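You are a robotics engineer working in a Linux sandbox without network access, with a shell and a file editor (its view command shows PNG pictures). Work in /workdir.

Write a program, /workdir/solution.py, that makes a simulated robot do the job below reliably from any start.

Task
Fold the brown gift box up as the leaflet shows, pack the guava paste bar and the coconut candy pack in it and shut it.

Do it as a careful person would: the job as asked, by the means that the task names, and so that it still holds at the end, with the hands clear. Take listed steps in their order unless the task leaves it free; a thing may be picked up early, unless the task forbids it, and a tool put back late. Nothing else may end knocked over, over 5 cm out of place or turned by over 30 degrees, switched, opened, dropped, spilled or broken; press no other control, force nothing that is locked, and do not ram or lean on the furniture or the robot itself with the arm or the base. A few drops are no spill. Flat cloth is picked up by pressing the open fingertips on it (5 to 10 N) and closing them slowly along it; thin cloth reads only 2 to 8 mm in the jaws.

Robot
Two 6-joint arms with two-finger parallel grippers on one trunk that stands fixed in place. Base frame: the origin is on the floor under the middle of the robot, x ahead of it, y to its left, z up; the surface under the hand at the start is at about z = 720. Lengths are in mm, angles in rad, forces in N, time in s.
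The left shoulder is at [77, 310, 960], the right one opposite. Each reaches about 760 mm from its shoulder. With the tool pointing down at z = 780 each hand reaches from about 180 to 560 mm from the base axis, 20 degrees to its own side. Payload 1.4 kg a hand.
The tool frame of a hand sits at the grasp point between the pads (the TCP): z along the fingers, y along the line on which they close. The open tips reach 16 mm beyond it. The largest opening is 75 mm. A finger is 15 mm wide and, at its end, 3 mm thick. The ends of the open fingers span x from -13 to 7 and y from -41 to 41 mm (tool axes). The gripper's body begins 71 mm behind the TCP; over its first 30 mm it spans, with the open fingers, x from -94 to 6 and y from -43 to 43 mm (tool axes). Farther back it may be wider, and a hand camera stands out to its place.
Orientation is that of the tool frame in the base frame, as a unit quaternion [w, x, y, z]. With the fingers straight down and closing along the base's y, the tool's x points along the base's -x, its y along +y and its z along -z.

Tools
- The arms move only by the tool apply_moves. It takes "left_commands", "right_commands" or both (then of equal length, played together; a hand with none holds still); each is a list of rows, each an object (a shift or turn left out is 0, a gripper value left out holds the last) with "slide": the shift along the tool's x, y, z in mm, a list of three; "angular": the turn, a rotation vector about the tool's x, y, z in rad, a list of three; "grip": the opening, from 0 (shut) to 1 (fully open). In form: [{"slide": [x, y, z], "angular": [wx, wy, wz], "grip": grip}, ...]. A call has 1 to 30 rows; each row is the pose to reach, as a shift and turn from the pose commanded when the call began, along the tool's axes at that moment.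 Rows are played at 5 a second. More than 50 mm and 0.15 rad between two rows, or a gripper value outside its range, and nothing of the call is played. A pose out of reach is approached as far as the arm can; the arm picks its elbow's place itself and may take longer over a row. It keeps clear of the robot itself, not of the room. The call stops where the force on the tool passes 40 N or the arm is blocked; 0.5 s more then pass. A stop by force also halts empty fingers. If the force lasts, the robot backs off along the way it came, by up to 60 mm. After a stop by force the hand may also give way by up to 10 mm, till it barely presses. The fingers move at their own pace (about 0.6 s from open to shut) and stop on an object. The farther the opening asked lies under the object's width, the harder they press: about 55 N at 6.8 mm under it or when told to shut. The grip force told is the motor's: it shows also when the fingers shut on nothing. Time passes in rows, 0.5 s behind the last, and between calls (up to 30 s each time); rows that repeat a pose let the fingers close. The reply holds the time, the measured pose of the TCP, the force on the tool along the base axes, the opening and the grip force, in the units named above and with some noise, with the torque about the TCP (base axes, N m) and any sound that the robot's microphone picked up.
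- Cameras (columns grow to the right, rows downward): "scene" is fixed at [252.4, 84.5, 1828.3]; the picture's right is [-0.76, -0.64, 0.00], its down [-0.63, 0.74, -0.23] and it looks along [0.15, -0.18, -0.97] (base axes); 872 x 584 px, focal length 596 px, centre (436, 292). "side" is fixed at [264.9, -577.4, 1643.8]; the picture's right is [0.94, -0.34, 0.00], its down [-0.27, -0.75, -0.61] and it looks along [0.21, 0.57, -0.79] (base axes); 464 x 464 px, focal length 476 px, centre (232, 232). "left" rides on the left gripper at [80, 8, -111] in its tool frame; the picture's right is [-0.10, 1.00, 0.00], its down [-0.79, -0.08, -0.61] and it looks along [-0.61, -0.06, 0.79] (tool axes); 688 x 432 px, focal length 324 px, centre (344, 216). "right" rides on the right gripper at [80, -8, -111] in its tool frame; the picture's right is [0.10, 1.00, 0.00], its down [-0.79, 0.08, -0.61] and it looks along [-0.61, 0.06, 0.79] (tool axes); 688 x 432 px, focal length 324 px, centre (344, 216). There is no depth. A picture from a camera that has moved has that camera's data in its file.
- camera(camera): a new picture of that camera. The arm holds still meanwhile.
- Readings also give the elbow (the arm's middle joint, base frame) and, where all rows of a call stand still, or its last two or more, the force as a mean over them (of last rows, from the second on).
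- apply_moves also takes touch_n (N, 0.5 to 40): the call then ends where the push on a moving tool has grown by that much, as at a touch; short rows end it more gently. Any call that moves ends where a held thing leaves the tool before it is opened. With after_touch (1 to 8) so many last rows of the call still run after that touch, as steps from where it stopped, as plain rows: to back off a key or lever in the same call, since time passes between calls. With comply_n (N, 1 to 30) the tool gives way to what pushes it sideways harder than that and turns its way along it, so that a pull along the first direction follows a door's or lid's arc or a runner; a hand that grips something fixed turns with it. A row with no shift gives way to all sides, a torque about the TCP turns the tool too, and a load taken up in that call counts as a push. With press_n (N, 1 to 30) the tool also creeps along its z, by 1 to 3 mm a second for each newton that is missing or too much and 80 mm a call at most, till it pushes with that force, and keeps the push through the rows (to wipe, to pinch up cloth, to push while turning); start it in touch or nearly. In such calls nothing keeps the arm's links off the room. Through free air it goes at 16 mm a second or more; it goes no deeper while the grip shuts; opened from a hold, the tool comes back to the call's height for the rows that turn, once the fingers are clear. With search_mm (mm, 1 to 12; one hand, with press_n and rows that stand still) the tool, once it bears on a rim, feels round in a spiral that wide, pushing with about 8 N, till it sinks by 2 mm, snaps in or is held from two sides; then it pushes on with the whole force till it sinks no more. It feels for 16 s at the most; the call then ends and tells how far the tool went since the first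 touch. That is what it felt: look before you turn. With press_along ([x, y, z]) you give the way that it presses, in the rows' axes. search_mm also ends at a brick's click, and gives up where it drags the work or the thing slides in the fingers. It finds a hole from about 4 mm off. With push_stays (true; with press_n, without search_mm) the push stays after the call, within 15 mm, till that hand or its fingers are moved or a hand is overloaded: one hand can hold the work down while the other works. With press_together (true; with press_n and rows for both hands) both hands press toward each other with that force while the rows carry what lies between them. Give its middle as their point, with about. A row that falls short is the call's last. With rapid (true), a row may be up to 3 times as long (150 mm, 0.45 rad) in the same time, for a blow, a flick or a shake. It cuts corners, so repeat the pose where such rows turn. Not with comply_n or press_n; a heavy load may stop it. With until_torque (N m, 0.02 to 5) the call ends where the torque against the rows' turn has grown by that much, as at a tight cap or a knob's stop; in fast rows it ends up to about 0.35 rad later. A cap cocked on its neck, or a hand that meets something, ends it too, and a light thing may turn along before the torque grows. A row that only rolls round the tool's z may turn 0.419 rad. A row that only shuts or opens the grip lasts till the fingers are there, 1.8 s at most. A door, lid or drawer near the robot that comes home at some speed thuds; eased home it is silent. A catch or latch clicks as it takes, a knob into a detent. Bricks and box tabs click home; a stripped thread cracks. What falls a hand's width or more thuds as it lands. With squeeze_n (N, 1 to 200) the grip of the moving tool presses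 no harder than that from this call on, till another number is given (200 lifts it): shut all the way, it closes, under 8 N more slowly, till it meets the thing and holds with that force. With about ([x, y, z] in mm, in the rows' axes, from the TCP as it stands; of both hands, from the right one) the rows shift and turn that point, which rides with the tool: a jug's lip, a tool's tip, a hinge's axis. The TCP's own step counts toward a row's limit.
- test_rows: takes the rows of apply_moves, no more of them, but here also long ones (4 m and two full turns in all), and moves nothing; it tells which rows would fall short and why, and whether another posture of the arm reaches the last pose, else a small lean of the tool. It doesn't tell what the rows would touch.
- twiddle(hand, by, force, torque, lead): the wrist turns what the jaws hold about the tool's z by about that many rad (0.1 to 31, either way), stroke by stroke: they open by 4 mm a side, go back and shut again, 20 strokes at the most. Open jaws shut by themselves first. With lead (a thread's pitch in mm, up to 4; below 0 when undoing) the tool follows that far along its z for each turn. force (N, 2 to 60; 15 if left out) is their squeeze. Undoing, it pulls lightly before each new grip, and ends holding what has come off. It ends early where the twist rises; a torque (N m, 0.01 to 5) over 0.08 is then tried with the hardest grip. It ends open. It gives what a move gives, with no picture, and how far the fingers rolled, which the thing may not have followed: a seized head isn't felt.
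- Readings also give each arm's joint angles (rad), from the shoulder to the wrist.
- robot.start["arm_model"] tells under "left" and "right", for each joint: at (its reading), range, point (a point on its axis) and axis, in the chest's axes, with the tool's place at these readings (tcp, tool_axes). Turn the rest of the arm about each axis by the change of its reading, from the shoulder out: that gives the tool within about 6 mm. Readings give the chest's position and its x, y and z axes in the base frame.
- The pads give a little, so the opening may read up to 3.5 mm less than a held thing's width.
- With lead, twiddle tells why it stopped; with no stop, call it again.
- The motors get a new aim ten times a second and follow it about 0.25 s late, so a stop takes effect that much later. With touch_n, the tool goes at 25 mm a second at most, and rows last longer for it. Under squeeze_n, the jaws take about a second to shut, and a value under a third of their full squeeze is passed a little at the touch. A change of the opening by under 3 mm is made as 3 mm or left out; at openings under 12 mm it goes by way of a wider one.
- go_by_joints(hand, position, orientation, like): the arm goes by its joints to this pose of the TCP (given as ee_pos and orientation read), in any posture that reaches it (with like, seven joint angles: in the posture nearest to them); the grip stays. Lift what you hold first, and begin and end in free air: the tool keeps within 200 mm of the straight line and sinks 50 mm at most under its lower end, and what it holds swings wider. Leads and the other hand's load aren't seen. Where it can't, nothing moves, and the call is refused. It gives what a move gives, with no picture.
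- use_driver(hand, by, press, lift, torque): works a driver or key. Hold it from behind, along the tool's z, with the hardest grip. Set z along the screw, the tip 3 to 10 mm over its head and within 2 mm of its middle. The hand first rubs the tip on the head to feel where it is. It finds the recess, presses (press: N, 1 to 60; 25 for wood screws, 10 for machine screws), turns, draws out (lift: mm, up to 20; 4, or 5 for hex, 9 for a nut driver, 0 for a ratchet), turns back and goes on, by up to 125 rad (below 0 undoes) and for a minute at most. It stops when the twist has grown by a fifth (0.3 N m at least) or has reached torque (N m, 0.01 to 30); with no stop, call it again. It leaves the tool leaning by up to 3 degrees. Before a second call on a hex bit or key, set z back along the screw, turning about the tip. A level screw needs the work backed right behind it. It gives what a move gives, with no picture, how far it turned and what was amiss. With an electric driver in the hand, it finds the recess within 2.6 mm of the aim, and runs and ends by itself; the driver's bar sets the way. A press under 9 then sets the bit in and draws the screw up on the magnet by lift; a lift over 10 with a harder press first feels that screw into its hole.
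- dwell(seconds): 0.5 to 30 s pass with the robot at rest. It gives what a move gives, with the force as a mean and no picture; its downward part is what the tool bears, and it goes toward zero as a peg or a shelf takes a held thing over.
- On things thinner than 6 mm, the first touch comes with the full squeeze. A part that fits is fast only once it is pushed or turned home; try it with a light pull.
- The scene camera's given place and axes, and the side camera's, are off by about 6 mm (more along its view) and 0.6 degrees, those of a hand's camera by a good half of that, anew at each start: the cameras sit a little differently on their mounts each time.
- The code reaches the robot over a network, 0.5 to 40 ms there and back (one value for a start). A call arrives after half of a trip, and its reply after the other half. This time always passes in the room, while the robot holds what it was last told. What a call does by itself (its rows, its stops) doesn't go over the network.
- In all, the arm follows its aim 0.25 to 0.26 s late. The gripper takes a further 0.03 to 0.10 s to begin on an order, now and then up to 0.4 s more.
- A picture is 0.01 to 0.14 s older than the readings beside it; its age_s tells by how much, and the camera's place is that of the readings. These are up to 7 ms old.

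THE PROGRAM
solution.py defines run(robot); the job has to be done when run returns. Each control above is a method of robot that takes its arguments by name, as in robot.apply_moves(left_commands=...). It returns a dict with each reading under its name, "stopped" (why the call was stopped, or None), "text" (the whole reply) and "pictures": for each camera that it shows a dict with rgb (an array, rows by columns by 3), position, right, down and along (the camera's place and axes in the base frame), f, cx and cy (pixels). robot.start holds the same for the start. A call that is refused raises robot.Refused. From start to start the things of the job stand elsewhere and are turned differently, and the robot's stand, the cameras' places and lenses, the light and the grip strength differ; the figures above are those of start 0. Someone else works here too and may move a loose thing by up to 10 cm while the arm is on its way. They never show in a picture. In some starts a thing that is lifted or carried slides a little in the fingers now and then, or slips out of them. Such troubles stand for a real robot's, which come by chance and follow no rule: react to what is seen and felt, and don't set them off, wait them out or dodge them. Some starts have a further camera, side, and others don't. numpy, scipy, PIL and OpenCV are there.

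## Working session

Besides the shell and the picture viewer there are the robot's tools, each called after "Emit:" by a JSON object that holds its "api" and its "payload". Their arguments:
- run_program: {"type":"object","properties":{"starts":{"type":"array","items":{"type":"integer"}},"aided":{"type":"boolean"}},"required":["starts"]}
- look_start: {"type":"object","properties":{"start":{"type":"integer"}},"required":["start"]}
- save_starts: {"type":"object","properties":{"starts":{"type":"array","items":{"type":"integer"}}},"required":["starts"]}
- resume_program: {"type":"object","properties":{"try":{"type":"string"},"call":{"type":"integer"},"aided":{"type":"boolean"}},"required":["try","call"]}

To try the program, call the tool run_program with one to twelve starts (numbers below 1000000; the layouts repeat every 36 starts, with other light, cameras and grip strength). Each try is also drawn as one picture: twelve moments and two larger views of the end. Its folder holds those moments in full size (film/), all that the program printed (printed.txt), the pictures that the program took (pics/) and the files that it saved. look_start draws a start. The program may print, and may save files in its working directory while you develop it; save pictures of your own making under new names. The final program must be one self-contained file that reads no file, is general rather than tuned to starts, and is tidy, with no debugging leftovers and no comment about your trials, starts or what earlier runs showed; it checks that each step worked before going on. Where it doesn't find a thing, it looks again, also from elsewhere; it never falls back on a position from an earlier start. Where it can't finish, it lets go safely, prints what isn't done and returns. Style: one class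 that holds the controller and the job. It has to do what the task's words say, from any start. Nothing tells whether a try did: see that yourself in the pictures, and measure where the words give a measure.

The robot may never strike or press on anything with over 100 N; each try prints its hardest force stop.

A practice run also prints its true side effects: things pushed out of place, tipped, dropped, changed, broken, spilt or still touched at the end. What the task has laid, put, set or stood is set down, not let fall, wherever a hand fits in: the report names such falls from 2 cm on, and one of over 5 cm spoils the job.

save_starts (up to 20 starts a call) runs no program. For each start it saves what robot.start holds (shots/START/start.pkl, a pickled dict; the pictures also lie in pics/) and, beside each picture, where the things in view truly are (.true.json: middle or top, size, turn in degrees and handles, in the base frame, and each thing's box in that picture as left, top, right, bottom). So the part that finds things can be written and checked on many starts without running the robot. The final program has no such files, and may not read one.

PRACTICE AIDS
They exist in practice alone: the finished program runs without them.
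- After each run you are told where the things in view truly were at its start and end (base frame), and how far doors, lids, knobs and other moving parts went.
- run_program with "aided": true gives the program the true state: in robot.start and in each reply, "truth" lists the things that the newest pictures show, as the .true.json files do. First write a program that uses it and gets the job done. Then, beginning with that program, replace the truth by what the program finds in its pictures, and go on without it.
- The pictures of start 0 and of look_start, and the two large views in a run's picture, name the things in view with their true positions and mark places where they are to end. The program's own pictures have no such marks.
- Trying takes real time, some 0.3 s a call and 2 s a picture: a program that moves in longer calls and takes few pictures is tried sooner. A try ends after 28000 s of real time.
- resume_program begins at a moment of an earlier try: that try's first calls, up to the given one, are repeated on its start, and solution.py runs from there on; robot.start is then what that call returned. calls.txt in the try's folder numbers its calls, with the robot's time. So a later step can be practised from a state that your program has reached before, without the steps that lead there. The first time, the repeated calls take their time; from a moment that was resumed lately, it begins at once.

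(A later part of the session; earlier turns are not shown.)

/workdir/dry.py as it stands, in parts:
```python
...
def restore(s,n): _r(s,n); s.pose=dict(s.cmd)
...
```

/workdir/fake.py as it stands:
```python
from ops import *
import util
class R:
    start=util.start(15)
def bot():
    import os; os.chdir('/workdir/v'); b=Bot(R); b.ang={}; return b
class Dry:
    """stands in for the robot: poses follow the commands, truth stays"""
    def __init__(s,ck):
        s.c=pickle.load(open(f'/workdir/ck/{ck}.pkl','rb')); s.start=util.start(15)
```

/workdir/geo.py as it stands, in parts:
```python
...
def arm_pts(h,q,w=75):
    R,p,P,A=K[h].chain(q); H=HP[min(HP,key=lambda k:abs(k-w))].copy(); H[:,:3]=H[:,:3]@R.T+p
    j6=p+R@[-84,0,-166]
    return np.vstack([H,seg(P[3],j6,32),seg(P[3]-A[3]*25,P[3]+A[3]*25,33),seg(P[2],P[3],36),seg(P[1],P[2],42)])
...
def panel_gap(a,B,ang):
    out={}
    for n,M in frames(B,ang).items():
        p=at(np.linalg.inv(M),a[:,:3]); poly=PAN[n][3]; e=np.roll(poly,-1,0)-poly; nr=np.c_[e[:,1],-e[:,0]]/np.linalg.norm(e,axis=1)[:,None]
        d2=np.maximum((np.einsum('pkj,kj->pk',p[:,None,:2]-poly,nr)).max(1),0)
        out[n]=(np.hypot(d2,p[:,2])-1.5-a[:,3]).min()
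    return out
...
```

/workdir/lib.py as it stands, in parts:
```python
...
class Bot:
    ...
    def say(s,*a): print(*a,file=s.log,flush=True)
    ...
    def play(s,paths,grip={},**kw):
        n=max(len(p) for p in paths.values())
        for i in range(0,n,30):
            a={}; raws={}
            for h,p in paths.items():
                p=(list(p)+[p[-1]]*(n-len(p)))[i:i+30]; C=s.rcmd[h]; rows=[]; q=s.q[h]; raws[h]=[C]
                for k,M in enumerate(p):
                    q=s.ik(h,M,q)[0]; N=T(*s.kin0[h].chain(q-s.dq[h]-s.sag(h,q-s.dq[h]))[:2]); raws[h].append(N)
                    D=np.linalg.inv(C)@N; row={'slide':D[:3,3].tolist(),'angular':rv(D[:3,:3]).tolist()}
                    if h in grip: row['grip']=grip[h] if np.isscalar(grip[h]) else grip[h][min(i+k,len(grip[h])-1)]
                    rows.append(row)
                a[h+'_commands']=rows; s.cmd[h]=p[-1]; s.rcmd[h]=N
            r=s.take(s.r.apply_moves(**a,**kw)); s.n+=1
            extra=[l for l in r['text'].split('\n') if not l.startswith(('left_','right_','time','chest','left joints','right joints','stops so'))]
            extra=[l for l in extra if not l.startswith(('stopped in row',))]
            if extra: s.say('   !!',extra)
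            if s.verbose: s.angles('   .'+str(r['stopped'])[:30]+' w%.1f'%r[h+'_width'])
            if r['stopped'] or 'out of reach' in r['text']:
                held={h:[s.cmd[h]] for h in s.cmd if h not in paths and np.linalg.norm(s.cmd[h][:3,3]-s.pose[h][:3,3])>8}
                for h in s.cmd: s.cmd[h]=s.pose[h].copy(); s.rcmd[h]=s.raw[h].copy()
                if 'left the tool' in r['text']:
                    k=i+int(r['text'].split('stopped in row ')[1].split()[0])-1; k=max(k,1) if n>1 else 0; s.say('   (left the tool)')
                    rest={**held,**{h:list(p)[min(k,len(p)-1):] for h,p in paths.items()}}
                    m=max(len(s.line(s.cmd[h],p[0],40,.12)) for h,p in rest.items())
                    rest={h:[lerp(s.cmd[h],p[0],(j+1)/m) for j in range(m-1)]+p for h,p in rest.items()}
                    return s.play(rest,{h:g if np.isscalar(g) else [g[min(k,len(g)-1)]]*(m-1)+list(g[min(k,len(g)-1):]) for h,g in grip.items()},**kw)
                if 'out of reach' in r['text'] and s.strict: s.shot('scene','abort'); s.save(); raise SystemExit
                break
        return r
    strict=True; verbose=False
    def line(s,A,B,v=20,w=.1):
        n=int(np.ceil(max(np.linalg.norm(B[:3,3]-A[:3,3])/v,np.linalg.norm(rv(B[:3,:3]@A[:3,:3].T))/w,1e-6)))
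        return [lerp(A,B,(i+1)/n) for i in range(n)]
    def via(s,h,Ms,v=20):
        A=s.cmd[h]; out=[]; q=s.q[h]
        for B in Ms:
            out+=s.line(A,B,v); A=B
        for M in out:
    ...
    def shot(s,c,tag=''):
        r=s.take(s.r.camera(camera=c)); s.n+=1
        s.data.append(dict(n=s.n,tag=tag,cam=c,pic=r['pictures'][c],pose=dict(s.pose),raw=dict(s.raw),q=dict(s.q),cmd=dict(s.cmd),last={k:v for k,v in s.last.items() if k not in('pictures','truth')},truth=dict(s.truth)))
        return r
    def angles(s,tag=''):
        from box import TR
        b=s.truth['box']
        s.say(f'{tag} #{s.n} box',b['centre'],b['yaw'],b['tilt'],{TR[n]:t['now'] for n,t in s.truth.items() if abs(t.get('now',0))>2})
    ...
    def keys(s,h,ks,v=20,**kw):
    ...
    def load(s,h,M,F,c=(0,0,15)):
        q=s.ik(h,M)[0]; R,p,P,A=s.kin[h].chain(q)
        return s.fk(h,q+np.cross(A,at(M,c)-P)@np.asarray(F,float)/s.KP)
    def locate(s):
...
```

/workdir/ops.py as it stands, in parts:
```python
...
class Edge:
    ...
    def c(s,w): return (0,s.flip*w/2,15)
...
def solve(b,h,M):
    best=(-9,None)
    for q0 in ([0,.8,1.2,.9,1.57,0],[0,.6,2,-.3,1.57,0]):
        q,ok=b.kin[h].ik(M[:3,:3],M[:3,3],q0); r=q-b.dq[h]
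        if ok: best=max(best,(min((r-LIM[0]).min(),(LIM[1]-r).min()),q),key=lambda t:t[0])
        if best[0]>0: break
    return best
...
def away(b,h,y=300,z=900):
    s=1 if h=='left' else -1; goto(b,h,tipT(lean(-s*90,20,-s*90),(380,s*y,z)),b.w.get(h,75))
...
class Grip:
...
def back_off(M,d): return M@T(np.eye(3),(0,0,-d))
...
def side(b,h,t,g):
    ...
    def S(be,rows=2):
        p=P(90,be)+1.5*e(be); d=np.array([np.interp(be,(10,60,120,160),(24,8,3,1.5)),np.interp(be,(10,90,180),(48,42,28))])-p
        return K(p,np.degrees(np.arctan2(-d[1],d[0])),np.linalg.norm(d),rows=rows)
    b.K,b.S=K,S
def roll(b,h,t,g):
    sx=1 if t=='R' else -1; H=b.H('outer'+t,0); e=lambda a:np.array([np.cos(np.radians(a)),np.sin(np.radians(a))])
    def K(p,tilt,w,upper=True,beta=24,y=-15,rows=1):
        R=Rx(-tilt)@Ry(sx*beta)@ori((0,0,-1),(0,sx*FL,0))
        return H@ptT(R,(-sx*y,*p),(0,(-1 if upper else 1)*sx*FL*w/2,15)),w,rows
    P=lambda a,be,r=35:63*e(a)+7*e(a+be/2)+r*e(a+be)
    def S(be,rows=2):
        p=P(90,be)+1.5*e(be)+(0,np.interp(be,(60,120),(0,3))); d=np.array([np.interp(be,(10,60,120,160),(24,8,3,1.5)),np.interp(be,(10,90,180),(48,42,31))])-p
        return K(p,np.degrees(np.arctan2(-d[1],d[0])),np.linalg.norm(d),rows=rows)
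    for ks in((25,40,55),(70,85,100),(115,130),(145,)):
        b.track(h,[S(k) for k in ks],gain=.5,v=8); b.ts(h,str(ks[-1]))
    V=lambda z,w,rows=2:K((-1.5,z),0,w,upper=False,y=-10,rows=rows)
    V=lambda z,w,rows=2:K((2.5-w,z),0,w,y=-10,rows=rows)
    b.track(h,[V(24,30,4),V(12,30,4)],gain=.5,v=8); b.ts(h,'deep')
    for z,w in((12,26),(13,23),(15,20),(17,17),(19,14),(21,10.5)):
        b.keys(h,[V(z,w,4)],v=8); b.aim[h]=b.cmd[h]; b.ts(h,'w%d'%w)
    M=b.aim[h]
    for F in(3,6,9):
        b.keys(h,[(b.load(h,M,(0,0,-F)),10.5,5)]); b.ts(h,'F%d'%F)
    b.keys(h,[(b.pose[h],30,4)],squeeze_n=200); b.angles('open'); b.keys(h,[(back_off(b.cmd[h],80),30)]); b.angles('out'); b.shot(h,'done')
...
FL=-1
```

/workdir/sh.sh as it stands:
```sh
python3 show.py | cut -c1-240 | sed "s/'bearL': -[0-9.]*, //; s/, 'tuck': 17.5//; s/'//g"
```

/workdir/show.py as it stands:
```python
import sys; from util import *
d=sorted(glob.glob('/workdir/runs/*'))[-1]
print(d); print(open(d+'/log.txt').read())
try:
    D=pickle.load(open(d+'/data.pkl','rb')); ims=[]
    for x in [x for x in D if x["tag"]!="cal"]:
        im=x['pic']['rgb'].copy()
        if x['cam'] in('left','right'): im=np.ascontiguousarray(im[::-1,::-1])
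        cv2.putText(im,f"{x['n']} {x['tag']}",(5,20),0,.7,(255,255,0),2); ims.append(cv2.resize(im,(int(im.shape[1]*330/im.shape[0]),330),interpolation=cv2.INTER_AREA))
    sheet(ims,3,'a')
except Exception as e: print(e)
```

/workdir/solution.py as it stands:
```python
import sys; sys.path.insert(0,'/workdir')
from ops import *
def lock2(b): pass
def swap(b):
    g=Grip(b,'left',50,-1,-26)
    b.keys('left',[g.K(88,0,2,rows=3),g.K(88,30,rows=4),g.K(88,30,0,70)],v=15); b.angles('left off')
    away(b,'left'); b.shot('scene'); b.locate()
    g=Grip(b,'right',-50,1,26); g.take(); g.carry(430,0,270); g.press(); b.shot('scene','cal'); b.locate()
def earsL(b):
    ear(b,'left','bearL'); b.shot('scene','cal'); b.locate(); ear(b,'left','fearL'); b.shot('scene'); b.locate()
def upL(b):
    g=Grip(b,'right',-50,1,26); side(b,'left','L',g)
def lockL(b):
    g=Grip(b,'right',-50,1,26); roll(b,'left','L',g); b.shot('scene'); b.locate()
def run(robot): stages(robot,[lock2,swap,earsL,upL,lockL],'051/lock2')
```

```bash
cd /workdir; sh sh.sh | sed "s/outerR.*innerR: [0-9.]*, //; s/fearR: [0-9.]*, //; s/bearR: [0-9.]*, //"
```

```text
/workdir/runs/052_start15
left off #145 box [436.0, 0.0, 721.0] -90.0 0 {front: 87.6, back: 88.3}
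grip #150 right pt [ 49.  -56.   44.5] err [-1.  -2.7  1. ] rot [-0.6  0.2  0.1] F [ 1.8 -1.2  0.8] w 2.5
      #150 box [433.0, 1.0, 722.0] -90.0 0 {front: 87.7, back: 88.4}
up #151 right pt [ 50.2 -54.7  43.3] err [-13.6  10.9  15.7] rot [2.6 3.3 0.3] F [ 1.5 -1.8  5.8] w 2.5
      #151 box [433.0, 1.0, 721.0] -90.0 0 {front: 89.7, back: 88.4}
trim #153 right pt [ 49.7 -56.   44.2] off aim [-0.3 -0.8 -0.7] push [0.9 0.2 0.9] w 2.5
      #153 box [429.0, 0.0, 725.0] -90.0 4 {front: 88.9, back: 88.5}
trim #154 right pt [ 49.8 -56.8  45.2] off aim [-0.2 -1.6  0.3] push [0.6 0.7 0.3] w 2.5
      #154 box [428.0, -1.0, 725.0] -90.0 4 {front: 88.9, back: 88.5}
press #155 right pt [ 53.3 -56.9  41. ] off aim [ 3.3 -5.4 -2.5] push [  0.7   0.2 -18.8] w 2.5
      #155 box [427.0, -1.0, 722.0] -90.0 0 {front: 89.6, back: 88.5}
== mark swap call 156
at #158 left pt [-120.5   73.7   17.9] off aim [-5.3 -4.7 -4. ] push [1.6 0.8 0.1] w 0.0
      #158 box [427.0, -1.0, 722.0] -90.0 0 {front: 89.6, back: 88.5}
135 #159 left pt [-71.8  17.8  13. ] off aim [-8.1 -7.5 -9.1] push [ 3.6  2.  -1.6] w 0.0
      #159 box [427.0, -1.0, 722.0] -90.0 0 {bearL: 112.2, front: 89.6, back: 88.6}
held #162 left pt [-59.2  27.2  19.1] off aim [-1.2 -3.6 -3. ] push [ 3.3  2.1 -1. ] w 0.0
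      #162 box [427.0, -1.0, 722.0] -90.0 0 {bearL: 138.5, front: 89.6, back: 88.6}
rel #163 box [427.0, -1.0, 722.0] -90.0 0 {bearL: 80.6, front: 89.6, back: 88.6}
at #166 left pt [-122.5  -75.4   21.2] off aim [-3.5 -5.7 -0.8] push [ 1.5  0.7 -1.6] w 0.0
      #166 box [427.0, -1.0, 722.0] -90.0 0 {bearL: 80.6, front: 89.6, back: 88.6}
135 #167 left pt [-75.5 -26.1  18.1] off aim [-10.   -2.9  -3.9] push [ 2.1  0.6 -1.2] w 0.0
      #167 box [427.0, -1.0, 722.0] -90.0 0 {fearL: 126.0, bearL: 80.6, front: 89.7, back: 88.6}
held #170 left pt [-59.9 -29.   20. ] off aim [-1.4  0.6 -2. ] push [ 0.3 -0.6  1.9] w 0.0
      #170 box [427.0, -1.0, 722.0] -90.0 0 {fearL: 150.0, bearL: 80.6, front: 89.7, back: 88.7}
rel #171 box [427.0, -1.0, 722.0] -90.0 0 {fearL: 87.7, bearL: 80.6, front: 89.7, back: 88.7}
== mark earsL call 172
lifted #174 box [420.0, -2.0, 737.0] -89.0 2 {fearL: 87.7, bearL: 80.6, front: 89.0, back: 88.7}
under #175 left pt [-194.6  -31.8   16.2] off aim [-136.1   -2.3   -5.8] push [ 4.5  2.3 -0.9] w 0.0
      #175 box [420.0, -3.0, 737.0] -90.0 2 {topL: 2.1, fearL: 87.7, outerL: 4.6, bearL: 80.6, front: 88.8, back: 88.7}
down #176 box [421.0, -3.0, 722.0] -89.0 0 {topL: 4.5, fearL: 87.7, innerL: 4.0, outerL: 8.7, bearL: 80.6, front: 89.3, back: 88.7}
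88 #177 left pt [-106.1  -18.7   76.8] off aim [-5.6 -3.7 -2.6] push [ 5.5  2.4 -0.7] w 59.8
      #177 box [421.0, -3.0, 722.0] -89.0 0 {topL: 6.5, fearL: 88.9, innerL: 5.6, outerL: 83.3, bearL: 88.7, front: 89.3, back: 88.7}
== mark upL call 177
55 #180 left pt [-81.2 -16.8  67.1] off aim [-3.9 -1.8 -1.9] push [ 4.7  1.7 -2.8] w 60.8
      #180 box [421.0, -3.0, 722.0] -89.0 0 {topL: 38.1, fearL: 90.1, innerL: 12.7, outerL: 90.4, bearL: 90.1, front: 89.3, back: 88.7}
100 #183 left pt [-71.1 -15.9  55.1] off aim [-0.8 -0.9  0.8] push [ 1.7  1.2 -2.3] w 50.5
      #183 box [421.0, -3.0, 722.0] -89.0 0 {topL: 83.3, fearL: 90.0, innerL: 9.4, outerL: 90.4, bearL: 90.0, front: 89.3, back: 88.7}
130 #185 left pt [-70.7 -14.   48.7] off aim [1.5 1.  4.9] push [ 1.3  2.1 -4.7] w 39.2
      #185 box [421.0, -3.0, 721.0] -89.0 0 {topL: 98.6, fearL: 89.4, innerL: 15.1, outerL: 89.3, bearL: 89.4, front: 89.3, back: 88.7}
145 #186 left pt [-71.9 -13.6  45.1] off aim [3.2 1.4 5.9] push [ 0.8  2.1 -5.4] w 30.5
      #186 box [422.0, -3.0, 721.0] -89.0 0 {topL: 98.8, fearL: 89.4, innerL: 33.3, outerL: 89.5, bearL: 89.4, front: 89.3, back: 88.7}
   !! [the left forearm leant on something, up to 6 N]
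deep #188 left pt [-72.   -5.3  24.1] off aim [ 3.5  4.7 10.6] push [-0.1  2.5 -7.1] w 29.8
      #188 box [422.0, -3.0, 721.0] -89.0 0 {topL: 98.3, fearL: 89.4, innerL: 55.8, outerL: 89.2, bearL: 89.4, front: 89.3, back: 88.3}
   !! [the left forearm leant on something, up to 6 N]
w26 #189 left pt [-75.2  -3.5  24.2] off aim [ 2.3  6.5 10.7] push [ 0.7  1.3 -5.2] w 24.8
      #189 box [422.0, -3.0, 721.0] -89.0 0 {topL: 98.3, fearL: 89.4, innerL: 61.7, outerL: 89.4, bearL: 89.4, front: 89.3, back: 88.2}
   !! [the left forearm leant on something, up to 6 N]
w23 #190 left pt [-76.   -3.7  24.2] off aim [3.  6.3 9.7] push [ 0.7  1.1 -4.7] w 23.2
      #190 box [422.0, -3.0, 721.0] -89.0 0 {topL: 95.3, fearL: 89.4, innerL: 66.0, outerL: 89.6, bearL: 89.4, front: 89.3, back: 88.0}
   !! [the left forearm leant on something, up to 5 N]
w20 #191 left pt [-76.4  -3.6  24.6] off aim [4.1 6.4 8.1] push [ 0.4  0.6 -3.5] w 21.2
      #191 box [422.0, -3.0, 721.0] -89.0 0 {topL: 87.0, fearL: 89.8, innerL: 76.5, outerL: 90.3, bearL: 89.8, front: 89.3, back: 88.0}
   !! [the left forearm leant on something, up to 6 N]
w17 #192 left pt [-77.5  -3.5  24.6] off aim [4.5 6.5 6.1] push [ 0.2  0.1 -2.1] w 19.0
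      #192 box [422.0, -3.0, 721.0] -89.0 0 {topL: 80.9, fearL: 90.0, innerL: 85.4, outerL: 90.4, bearL: 90.0, front: 89.3, back: 87.9}
   !! [the left forearm leant on something, up to 5 N]
   (left the tool)
   !! [the left forearm leant on something, up to 5 N]
w14 #194 left pt [-79.8  -2.5  25.9] off aim [3.7 7.5 5.4] push [ 0.1 -0.3 -1.5] w 13.5
      #194 box [423.0, -3.0, 721.0] -89.0 0 {topL: 71.1, fearL: 89.5, innerL: 102.8, outerL: 89.7, bearL: 89.5, front: 88.9, back: 87.9}
   !! [the left forearm leant on something, up to 5 N]
   (left the tool)
w10 #196 left pt [-82.2  -2.5  26.3] off aim [3.1 7.5 3.8] push [-0.1 -0.8 -0.3] w 10.2
      #196 box [425.0, -2.0, 721.0] -89.0 0 {topL: 69.4, fearL: 89.5, innerL: 109.3, outerL: 89.9, bearL: 89.5, front: 88.6, back: 87.9}
F3 #197 left pt [-81.9  -3.6  25.8] off aim [3.4 6.4 3.3] push [-0.2 -0.7 -3.2] w 10.2
      #197 box [425.0, -2.0, 721.0] -89.0 0 {topL: 69.4, fearL: 89.5, innerL: 109.3, outerL: 89.9, bearL: 89.5, front: 88.6, back: 87.9}
   !! [the left forearm leant on something, up to 4 N]
F6 #198 left pt [-82.1  -3.7  24.4] off aim [3.2 6.3 1.9] push [-0.4 -1.1 -5.1] w 10.5
      #198 box [425.0, -2.0, 721.0] -89.0 0 {topL: 69.4, fearL: 89.5, innerL: 109.3, outerL: 89.9, bearL: 89.5, front: 88.6, back: 87.9}
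   !! [the left forearm leant on something, up to 5 N]
F9 #199 left pt [-82.2  -4.9  23.2] off aim [3.1 5.1 0.7] push [-0.5 -1.  -7.7] w 10.2
      #199 box [425.0, -2.0, 721.0] -89.0 0 {topL: 69.4, fearL: 89.5, innerL: 109.3, outerL: 89.9, bearL: 89.5, front: 88.6, back: 87.9}
   !! [the left forearm leant on something, up to 5 N]
open #200 box [425.0, -2.0, 721.0] -89.0 0 {topL: 69.5, fearL: 89.5, innerL: 109.1, outerL: 89.9, bearL: 89.5, front: 88.6, back: 87.7}
out #201 box [425.0, -2.0, 722.0] -89.0 0 {topL: 69.5, fearL: 89.5, innerL: 109.0, outerL: 89.9, bearL: 89.5, front: 88.6, back: 87.7}
== mark lockL call 203
```

```bash
cd /workdir; tail -25 runs/052_start15/calls.txt | cut -c1-200; ls runs/052_start15 runs/052_start15/film
```

```text
179 381.2 s apply_moves
180 382.1 s apply_moves
181 383.0 s apply_moves
182 384.0 s apply_moves
183 384.9 s apply_moves
184 385.8 s apply_moves
185 387.1 s apply_moves
186 388.1 s apply_moves
187 389.4 s apply_moves
188 391.2 s apply_moves
189 393.1 s apply_moves
190 394.6 s apply_moves
191 396.4 s apply_moves
192 397.9 s apply_moves
193 399.3 s apply_moves
194 400.8 s apply_moves
195 402.2 s apply_moves
196 404.0 s apply_moves
197 405.6 s apply_moves
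198 407.1 s apply_moves
199 408.6 s apply_moves
200 409.9 s apply_moves
201 411.3 s apply_moves
202 411.3 s camera
203 411.3 s camera
runs/052_start15:
calls.txt
data.pkl
earsL.pkl
film
film.png
lockL.pkl
log.txt
pics
printed.txt
solution.py
swap.pkl
upL.pkl

runs/052_start15/film:
00_259s.png
01_274s.png
02_298s.png
03_305s.png
04_322s.png
05_322s.png
06_341s.png
07_361s.png
08_361s.png
09_380s.png
10_411s.png
11_411s.png
```

View /workdir/runs/052_start15/film.png

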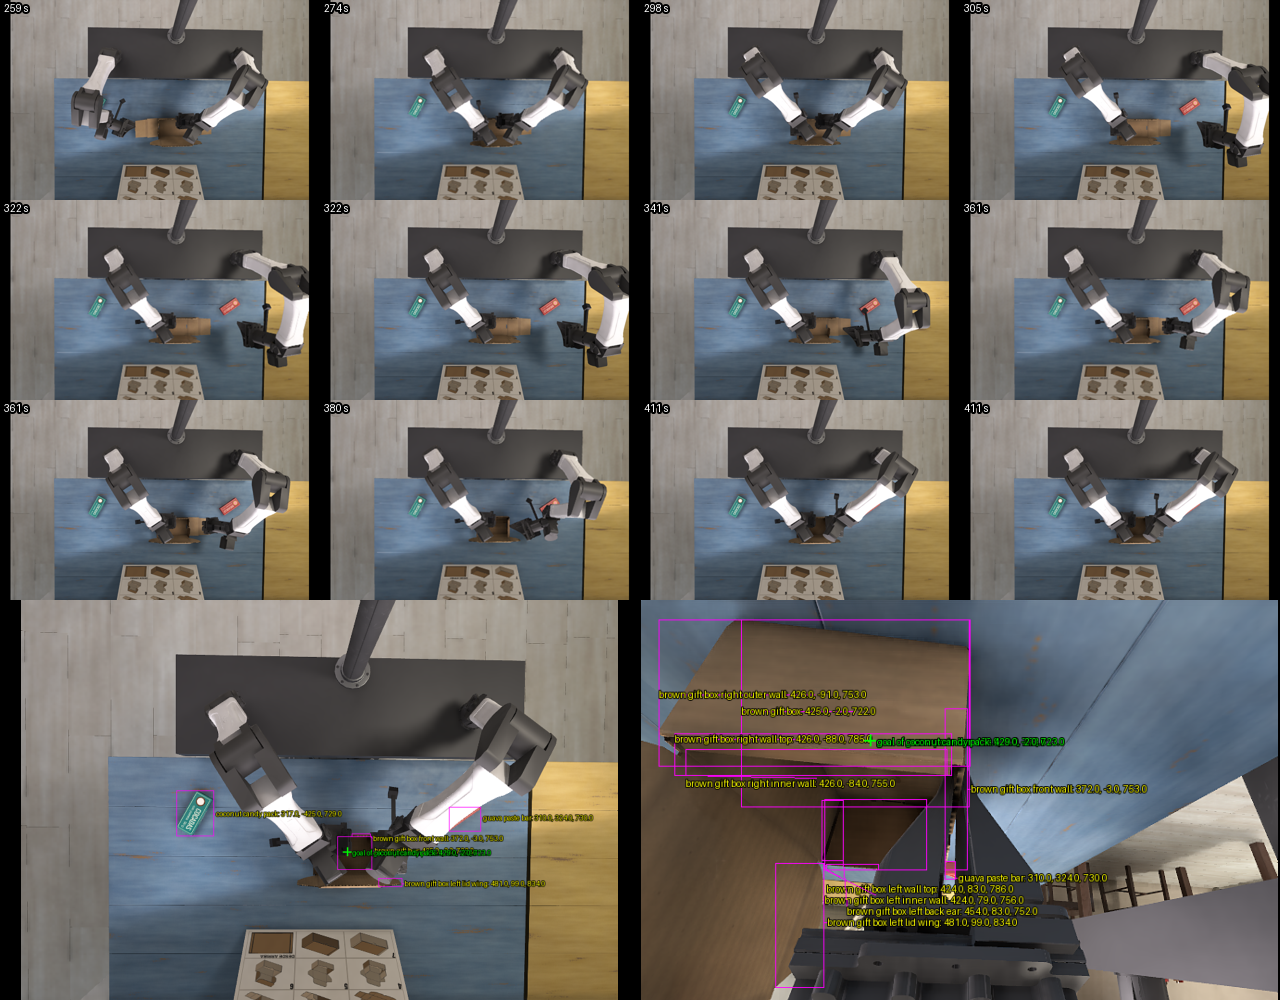

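```bash
cd /workdir; cat > t.py <<'E'
from fake import *
import geo
b=bot(); b.restore('052/upL')
for n,hh,gg,t in(('052/upL','left',Grip(b,'right',-50,1,26),'L'),('049/up','right',Grip(b,'left',50,-1,-26),'R')):
    b.restore(n); sx=1 if t=='R' else -1; H=b.H('outer'+t,0)
    for beta in(24,15,5):
      for u in (50,60):
        gg.u=u*sx
        def K(p,tilt,w,upper=True,y=-10): 
            R=Rx(-tilt)@Ry(sx*beta)@ori((0,0,-1),(0,sx*FL,0)); return H@ptT(R,(-sx*y,*p),(0,(-1 if upper else 1)*sx*FL*w/2,15))
        M=K((-15,14),0,17); q=solve(b,hh,M); qg=solve(b,gg.h,gg.K(90,0,20)[0])
        a=geo.arm_pts(hh,q[1],20); c=geo.arm_pts(gg.h,qg[1],0)
        d=np.linalg.norm(a[:,None,:3]-c[None,:,:3],axis=2)-a[:,3,None]-c[None,:,3]; i,j=np.unravel_index(d.argmin(),d.shape)
        G=geo.panel_gap(a[a[:,3]>0],b.B,b.ang)
        print(n,beta,u,'margin %.2f'%q[0],'gap',d.min().round(),a[i],c[j],{k:round(v) for k,v in G.items() if v<15})
E
python3 t.py
```

```text
AttributeError: 'NoneType' object has no attribute 'radians'

The above exception was the direct cause of the following exception:

Traceback (most recent call last):
  File "/workdir/t.py", line 14, in <module>
    G=geo.panel_gap(a[a[:,3]>0],b.B,b.ang)
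  File "/workdir/geo.py", line 26, in panel_gap
    for n,M in frames(B,ang).items():
               ~~~~~~^^^^^^^
  File "/workdir/box.py", line 28, in frames
    R=rot((out[1],-out[0],0),np.radians(ang.get(n,0))); p=np.r_[piv,0.]
                             ~~~~~~~~~~^^^^^^^^^^^^^^
TypeError: loop of ufunc does not support argument 0 of type NoneType which has no callable radians method
```

View /workdir/runs/052_start15/film/11_411s.png

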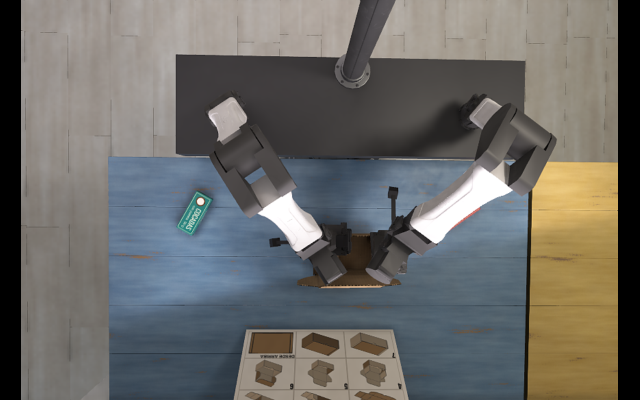

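```bash
cd /workdir; sed -i 's/b.B,b.ang)$/b.B,{k:v or 0 for k,v in b.ang.items()})/' t.py; python3 t.py
```

```text
052/upL 24 50 margin 1.02 gap 65.0 [371.   43.3 821.    8. ] [365.  -36.6 811.4   8. ] {'front': 15}
052/upL 24 60 margin 1.02 gap 73.0 [371.   43.3 821.    8. ] [365.1 -45.3 813.1   8. ] {'front': 15}
052/upL 15 50 margin 1.09 gap 67.0 [388.6  43.3 810.9   8. ] [365.  -36.6 811.4   8. ] {'lid': 2, 'tuck': -9, 'wingL': 2}
052/upL 15 60 margin 1.09 gap 76.0 [388.6  43.3 810.9   8. ] [365.1 -45.3 813.1   8. ] {'lid': 2, 'tuck': -9, 'wingL': 2}
052/upL 5 50 margin 0.83 gap 72.0 [402.1  43.3 812.7   8. ] [365.  -36.6 811.4   8. ] {'lid': -6, 'tuck': -24, 'wingL': -7}
052/upL 5 60 margin 0.83 gap 80.0 [402.1  43.3 812.7   8. ] [365.1 -45.3 813.1   8. ] {'lid': -6, 'tuck': -24, 'wingL': -7}
049/up 24 50 margin 1.00 gap 65.0 [376.6 -44.3 809.7   8. ] [369.6  36.1 808.3   8. ] {}
049/up 24 60 margin 1.00 gap 73.0 [376.6 -44.3 809.7   8. ] [369.6  44.9 809.9   8. ] {}
049/up 15 50 margin 1.11 gap 67.0 [388.2 -44.2 813.3   8. ] [369.6  36.1 808.3   8. ] {'lid': 13, 'tuck': 7, 'wingR': 13}
049/up 15 60 margin 1.11 gap 75.0 [388.2 -44.2 813.3   8. ] [369.6  44.9 809.9   8. ] {'lid': 13, 'tuck': 7, 'wingR': 13}
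049/up 5 50 margin 0.85 gap 71.0 [401.7 -44.  815.1   8. ] [369.6  36.1 808.3   8. ] {'lid': -4, 'tuck': -21, 'wingR': -4}
049/up 5 60 margin 0.85 gap 79.0 [401.7 -44.  815.1   8. ] [369.6  44.9 809.9   8. ] {'lid': -4, 'tuck': -21, 'wingR': -4}
```

```bash
cd /workdir; python3 - <<'E'
s=open('ops.py').read()
i=s.index("    V=lambda z,w,rows=2:K((-1.5,z)")
j=s.index("SQ=12")
new='''    V=lambda z,w,rows=2:K((2.5-w,z),0,w,y=-2,beta=32,rows=rows)
    b.track(h,[V(24,30,4),V(12,30,4)],gain=.5,v=8); b.ts(h,'deep')
    b.keys(h,[V(z,w,3) for z,w in((12,26),(13,23),(15,20),(17,17),(18,14))],v=8); b.aim[h]=b.cmd[h]; b.ts(h,'w14')
    b.heard=''
    for i in range(3):
        M=V(16,9)[0]
        b.keys(h,[(M,0,6),(b.load(h,M,(0,0,-4)),0,4)],squeeze_n=7+4*i); b.ts(h,'sq')
        if 'click' in b.heard: break
        b.keys(h,[(b.load(h,M,(0,0,-4)),13,5)]); b.ts(h,'13')
        if 'click' in b.heard: break
    b.keys(h,[(b.pose[h],30,4)],squeeze_n=200); b.angles('open'); b.keys(h,[(back_off(b.cmd[h],80),30)]); b.angles('out')
'''
s=s[:i]+new+s[j:]
s=s.replace("return K(p,np.degrees(np.arctan2(-d[1],d[0])),np.linalg.norm(d),rows=rows)\n    for ks","return K(p,np.degrees(np.arctan2(-d[1],d[0])),np.linalg.norm(d),rows=rows,beta=np.interp(be,(60,145),(24,32)),y=np.interp(be,(60,145),(-15,-8)))\n    for ks")
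open('ops.py','w').write(s)
s=open('lib.py').read()
s=s.replace("            if extra: s.say('   !!',extra)\n","            if extra: s.say('   !!',extra)\n            if 'click' in r['text']: s.heard='click'\n").replace("strict=True; verbose=False","strict=True; verbose=False; heard=''")
open('lib.py','w').write(s)
s=open('solution.py').read()
s=s.replace("roll(b,'left','L',g); b.shot('scene'); b.locate()","roll(b,'left','L',g); away(b,'left')\n    b.keys('right',[g.K(88,0,2,rows=3),g.K(88,30,rows=4),g.K(88,30,0,70)],v=15); b.angles('off'); away(b,'right'); b.shot('scene'); b.shot('left'); b.shot('right'); b.locate(); b.angles('end')")
open('solution.py','w').write(s.replace("'051/lock2'","'052/upL'"))
E
python3 dry.py
```

```text
call 188 ['lockL:14', 'roll:185', '_track:195', 'keys:127'] left near front 5 .. left near fearL 1 2
call 189 ['lockL:14', 'roll:186', 'keys:127'] left near front 0 .. left near front 3 8
call 190 ['lockL:14', 'roll:190', 'keys:127'] left near front 3 .. left near front -1 5
call 191 ['lockL:14', 'roll:192', 'keys:127'] left near front -0 .. left near front -0 3
call 192 ['lockL:14', 'roll:190', 'keys:127'] left near front -1 .. left near front -1 5
call 193 ['lockL:14', 'roll:192', 'keys:127'] left near front -1 .. left near front -1 3
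call 194 ['lockL:14', 'roll:190', 'keys:127'] left near front -1 .. left near front -1 5
call 195 ['lockL:14', 'roll:192', 'keys:127'] left near front -1 .. left near front -1 3
call 196 ['lockL:14', 'roll:194', 'keys:127'] left near front -1 .. left near front -1 2
mark lockL
```

Emit:
{"api": "resume_program", "payload": {"try": "052_start15", "call": 177, "aided": true}}

```text
start 15: the program ran to its end; ended at 424 s after 29 calls; force stops 0; side effects: none; picture: runs/053_start15/film.png
truly, at the start (base frame, mm): brown gift box middle [361.0, -76.0, 721.0], turned -96.0 degrees; guava paste bar middle [310.0, 324.0, 730.0], turned -55.0 degrees; brown gift box inside top [365.0, -77.0, 723.0], turned -96.0 degrees; coconut candy pack middle [317.0, -425.0, 729.0], turned -29.0 degrees; brown gift box left wall top middle [378.0, 78.0, 721.0], turned to -0.0 degrees (shut 90.0, open 0.0); brown gift box left front ear middle [292.0, 40.0, 721.0], turned to -0.0 degrees (shut 90.0, open 0.0); brown gift box left inner wall middle [382.0, 111.0, 721.0], turned to -0.0 degrees (shut 90.0, open 0.0); brown gift box left outer wall middle [374.0, 43.0, 721.0], turned to -0.0 degrees (shut 90.0, open 0.0); brown gift box right outer wall middle [347.0, -195.0, 721.0], turned to -0.0 degrees (shut 90.0, open 0.0); brown gift box right wall top middle [343.0, -230.0, 721.0], turned to -0.0 degrees (shut 90.0, open 0.0); brown gift box right inner wall middle [340.0, -264.0, 721.0], turned to -0.0 degrees (shut 90.0, open 0.0); brown gift box left back ear middle [454.0, 22.0, 721.0], turned to 0.0 degrees (shut 90.0, open 0.0); brown gift box right front ear middle [268.0, -174.0, 721.0], turned to -0.0 degrees (shut 90.0, open 0.0); brown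 gift box right back ear middle [430.0, -192.0, 721.0], turned to 0.0 degrees (shut 90.0, open 0.0); brown gift box front wall middle [279.0, -67.0, 721.0], turned to 0.0 degrees (shut 90.0, open 0.0); brown gift box back wall middle [443.0, -85.0, 721.0], turned to -0.0 degrees (shut 90.0, open 0.0)
truly, at the end (base frame, mm): brown gift box middle [423.0, -2.0, 721.0], turned -89.0 degrees; guava paste bar middle [310.0, 324.0, 730.0], turned -55.0 degrees; brown gift box inside top [427.0, -2.0, 723.0], turned -89.0 degrees; coconut candy pack middle [317.0, -425.0, 729.0], turned -29.0 degrees; brown gift box right lid wing middle [478.0, -102.0, 834.0], turned to 0.1 degrees (shut 90.0, open 0.0); brown gift box left lid wing middle [477.0, 98.0, 834.0], turned to -1.3 degrees (shut 90.0, open 0.0); brown gift box right wall top middle [424.0, -87.0, 785.0], turned to 82.2 degrees (shut 90.0, open 0.0); brown gift box left wall top middle [422.0, 83.0, 785.0], turned to 78.7 degrees (shut 90.0, open 0.0); brown gift box right outer wall middle [424.0, -91.0, 753.0], turned to 89.6 degrees (shut 90.0, open 0.0); brown gift box right inner wall middle [423.0, -84.0, 755.0], turned to 97.1 degrees (shut 90.0, open 0.0); brown gift box left outer wall middle [422.0, 86.0, 753.0], turned to 89.6 degrees (shut 90.0, open 0.0); brown gift box left front ear middle [392.0, 83.0, 752.0], turned to 89.5 degrees (shut 90.0, open 0.0); brown gift box right back ear middle [453.0, -87.0, 752.0], turned to 89.4 degrees (shut 90.0, open 0.0); brown gift box left inner wall middle [422.0, 79.0, 755.0], turned to 100.5 degrees (shut 90.0, open 0.0); brown gift box left back ear middle [451.0, 83.0, 752.0], turned to 89.5 degrees (shut 90.0, open 0.0); brown gift box tuck flap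 middle [471.0, -2.0, 911.0], turned to 17.6 degrees (shut 90.0, open 0.0)
truly, parts that move: brown gift box left wall top turns from 90 (shut) to 0 (open) degrees: -0 at the start, -0 to 99.3 on the way, 78.7 at the end; brown gift box left front ear turns from 90 (shut) to 0 (open) degrees: -0 at the start, -0 to 151.1 on the way, 89.5 at the end; brown gift box left inner wall turns from 90 (shut) to 0 (open) degrees: -0 at the start, -0 to 109.6 on the way, 100.5 at the end; brown gift box left outer wall turns from 90 (shut) to 0 (open) degrees: -0 at the start, -0 to 90.4 on the way, 89.6 at the end; brown gift box right outer wall turns from 90 (shut) to 0 (open) degrees: -0 at the start, -0 to 89.6 on the way, 89.6 at the end; brown gift box right wall top turns from 90 (shut) to 0 (open) degrees: -0 at the start, -0 to 82.2 on the way, 82.2 at the end; brown gift box right inner wall turns from 90 (shut) to 0 (open) degrees: -0 at the start, -0 to 97.1 on the way, 97.1 at the end; brown gift box left back ear turns from 90 (shut) to 0 (open) degrees: 0 at the start, -9.2 to 138.5 on the way, 89.5 at the end
```

```bash
cd /workdir; sh sh.sh | sed "s/outerR.*innerR: [0-9.]*, //; s/fearR: [0-9.]*, //; s/bearR: [0-9.]*, //"
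```

```text
/workdir/runs/053_start15
55 #180 left pt [-80.9 -16.6  67.5] off aim [-3.6 -1.6 -1.6] push [ 5.   2.4 -3. ] w 60.8
      #180 box [421.0, -3.0, 722.0] -89.0 0 {topL: 37.6, fearL: 90.0, innerL: 12.8, outerL: 90.4, bearL: 90.0, front: 89.3, back: 88.7}
100 #183 left pt [-70.6 -14.3  54.2] off aim [-0.3 -2.6 -0.1] push [ 1.4  1.7 -2.6] w 50.8
      #183 box [421.0, -3.0, 722.0] -89.0 0 {topL: 85.7, fearL: 90.0, innerL: 9.3, outerL: 90.4, bearL: 90.0, front: 89.3, back: 88.7}
130 #185 left pt [-69.3  -9.1  48.1] off aim [3.  0.2 4.3] push [ 1.   2.7 -4.4] w 39.2
      #185 box [422.0, -3.0, 722.0] -89.0 0 {topL: 99.0, fearL: 89.6, innerL: 15.8, outerL: 90.0, bearL: 89.6, front: 89.3, back: 88.7}
145 #186 left pt [-74.   -6.2  44.7] off aim [1.1 1.8 5.4] push [ 0.8  2.9 -5.5] w 30.2
      #186 box [422.0, -3.0, 721.0] -89.0 0 {topL: 99.3, fearL: 89.7, innerL: 34.0, outerL: 90.2, bearL: 89.7, front: 89.3, back: 88.7}
deep #188 left pt [-72.7  -0.5  16.1] off aim [2.8 1.5 2.6] push [-0.4  1.2 -2.3] w 30.2
      #188 box [422.0, -3.0, 722.0] -89.0 0 {topL: 98.9, fearL: 89.5, innerL: 59.0, outerL: 90.0, bearL: 89.5, front: 89.3, back: 88.5}
   (left the tool)
   (left the tool)
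   (left the tool)
w14 #192 left pt [-80.6  -0.   17.8] off aim [ 2.9  2.  -1.7] push [-0.7 -1.5  2.5] w 14.0
      #192 box [423.0, -2.0, 722.0] -89.0 0 {topL: 71.1, fearL: 89.4, innerL: 103.2, outerL: 89.5, bearL: 89.4, front: 89.1, back: 88.5}
sq #193 left pt [-83.4  -2.3  15.4] off aim [ 0.1 -0.3 -4.1] push [-0.7 -1.  -1.9] w 9.2
      #193 box [423.0, -2.0, 721.0] -89.0 0 {topL: 70.6, fearL: 89.5, innerL: 109.4, outerL: 89.9, bearL: 89.5, front: 88.8, back: 88.5}
13 #194 left pt [-84.6  -5.   13.9] off aim [-1.1 -3.  -5.6] push [-0.6 -0.6 -2. ] w 13.2
      #194 box [423.0, -2.0, 722.0] -89.0 0 {topL: 69.3, fearL: 89.5, innerL: 109.5, outerL: 89.9, bearL: 89.5, front: 88.8, back: 88.5}
sq #195 left pt [-83.7  -6.   13.6] off aim [-0.2 -4.  -5.9] push [-0.7 -0.2 -2.1] w 9.0
      #195 box [422.0, -2.0, 722.0] -89.0 0 {topL: 70.5, fearL: 89.5, innerL: 109.6, outerL: 90.0, bearL: 89.5, front: 88.9, back: 88.5}
13 #196 left pt [-85.2  -7.6  12.8] off aim [-1.7 -5.6 -6.7] push [-0.5  0.  -2.3] w 13.0
      #196 box [422.0, -2.0, 722.0] -89.0 0 {topL: 76.3, fearL: 89.5, innerL: 103.7, outerL: 89.8, bearL: 89.5, front: 88.9, back: 88.5}
sq #197 left pt [-83.9  -7.3  13. ] off aim [-0.4 -5.3 -6.5] push [-0.8  0.  -2.1] w 8.8
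      #197 box [422.0, -2.0, 722.0] -89.0 0 {topL: 77.1, fearL: 89.5, innerL: 103.2, outerL: 89.8, bearL: 89.5, front: 89.1, back: 88.5}
13 #198 left pt [-85.6 -10.2  11.5] off aim [-2.1 -8.2 -8. ] push [-0.7  0.4 -2.2] w 13.0
      #198 box [422.0, -2.0, 722.0] -89.0 0 {topL: 78.7, fearL: 89.5, innerL: 101.6, outerL: 89.7, bearL: 89.5, front: 89.1, back: 88.5}
open #199 box [422.0, -2.0, 722.0] -89.0 0 {topL: 78.7, fearL: 89.5, innerL: 100.5, outerL: 89.6, bearL: 89.4, front: 89.1, back: 88.5}
out #200 box [422.0, -2.0, 722.0] -89.0 0 {topL: 78.7, fearL: 89.5, innerL: 100.5, outerL: 89.6, bearL: 89.4, front: 89.1, back: 88.5}
off #202 box [423.0, -2.0, 721.0] -89.0 0 {topL: 78.7, fearL: 89.5, innerL: 100.5, outerL: 89.6, bearL: 89.4, front: 89.1, back: 88.6, tuck: 17.6}
end #206 box [423.0, -2.0, 721.0] -89.0 0 {topL: 78.7, fearL: 89.5, innerL: 100.5, outerL: 89.6, bearL: 89.5, front: 89.1, back: 88.6, tuck: 17.6}
== mark lockL call 206
```

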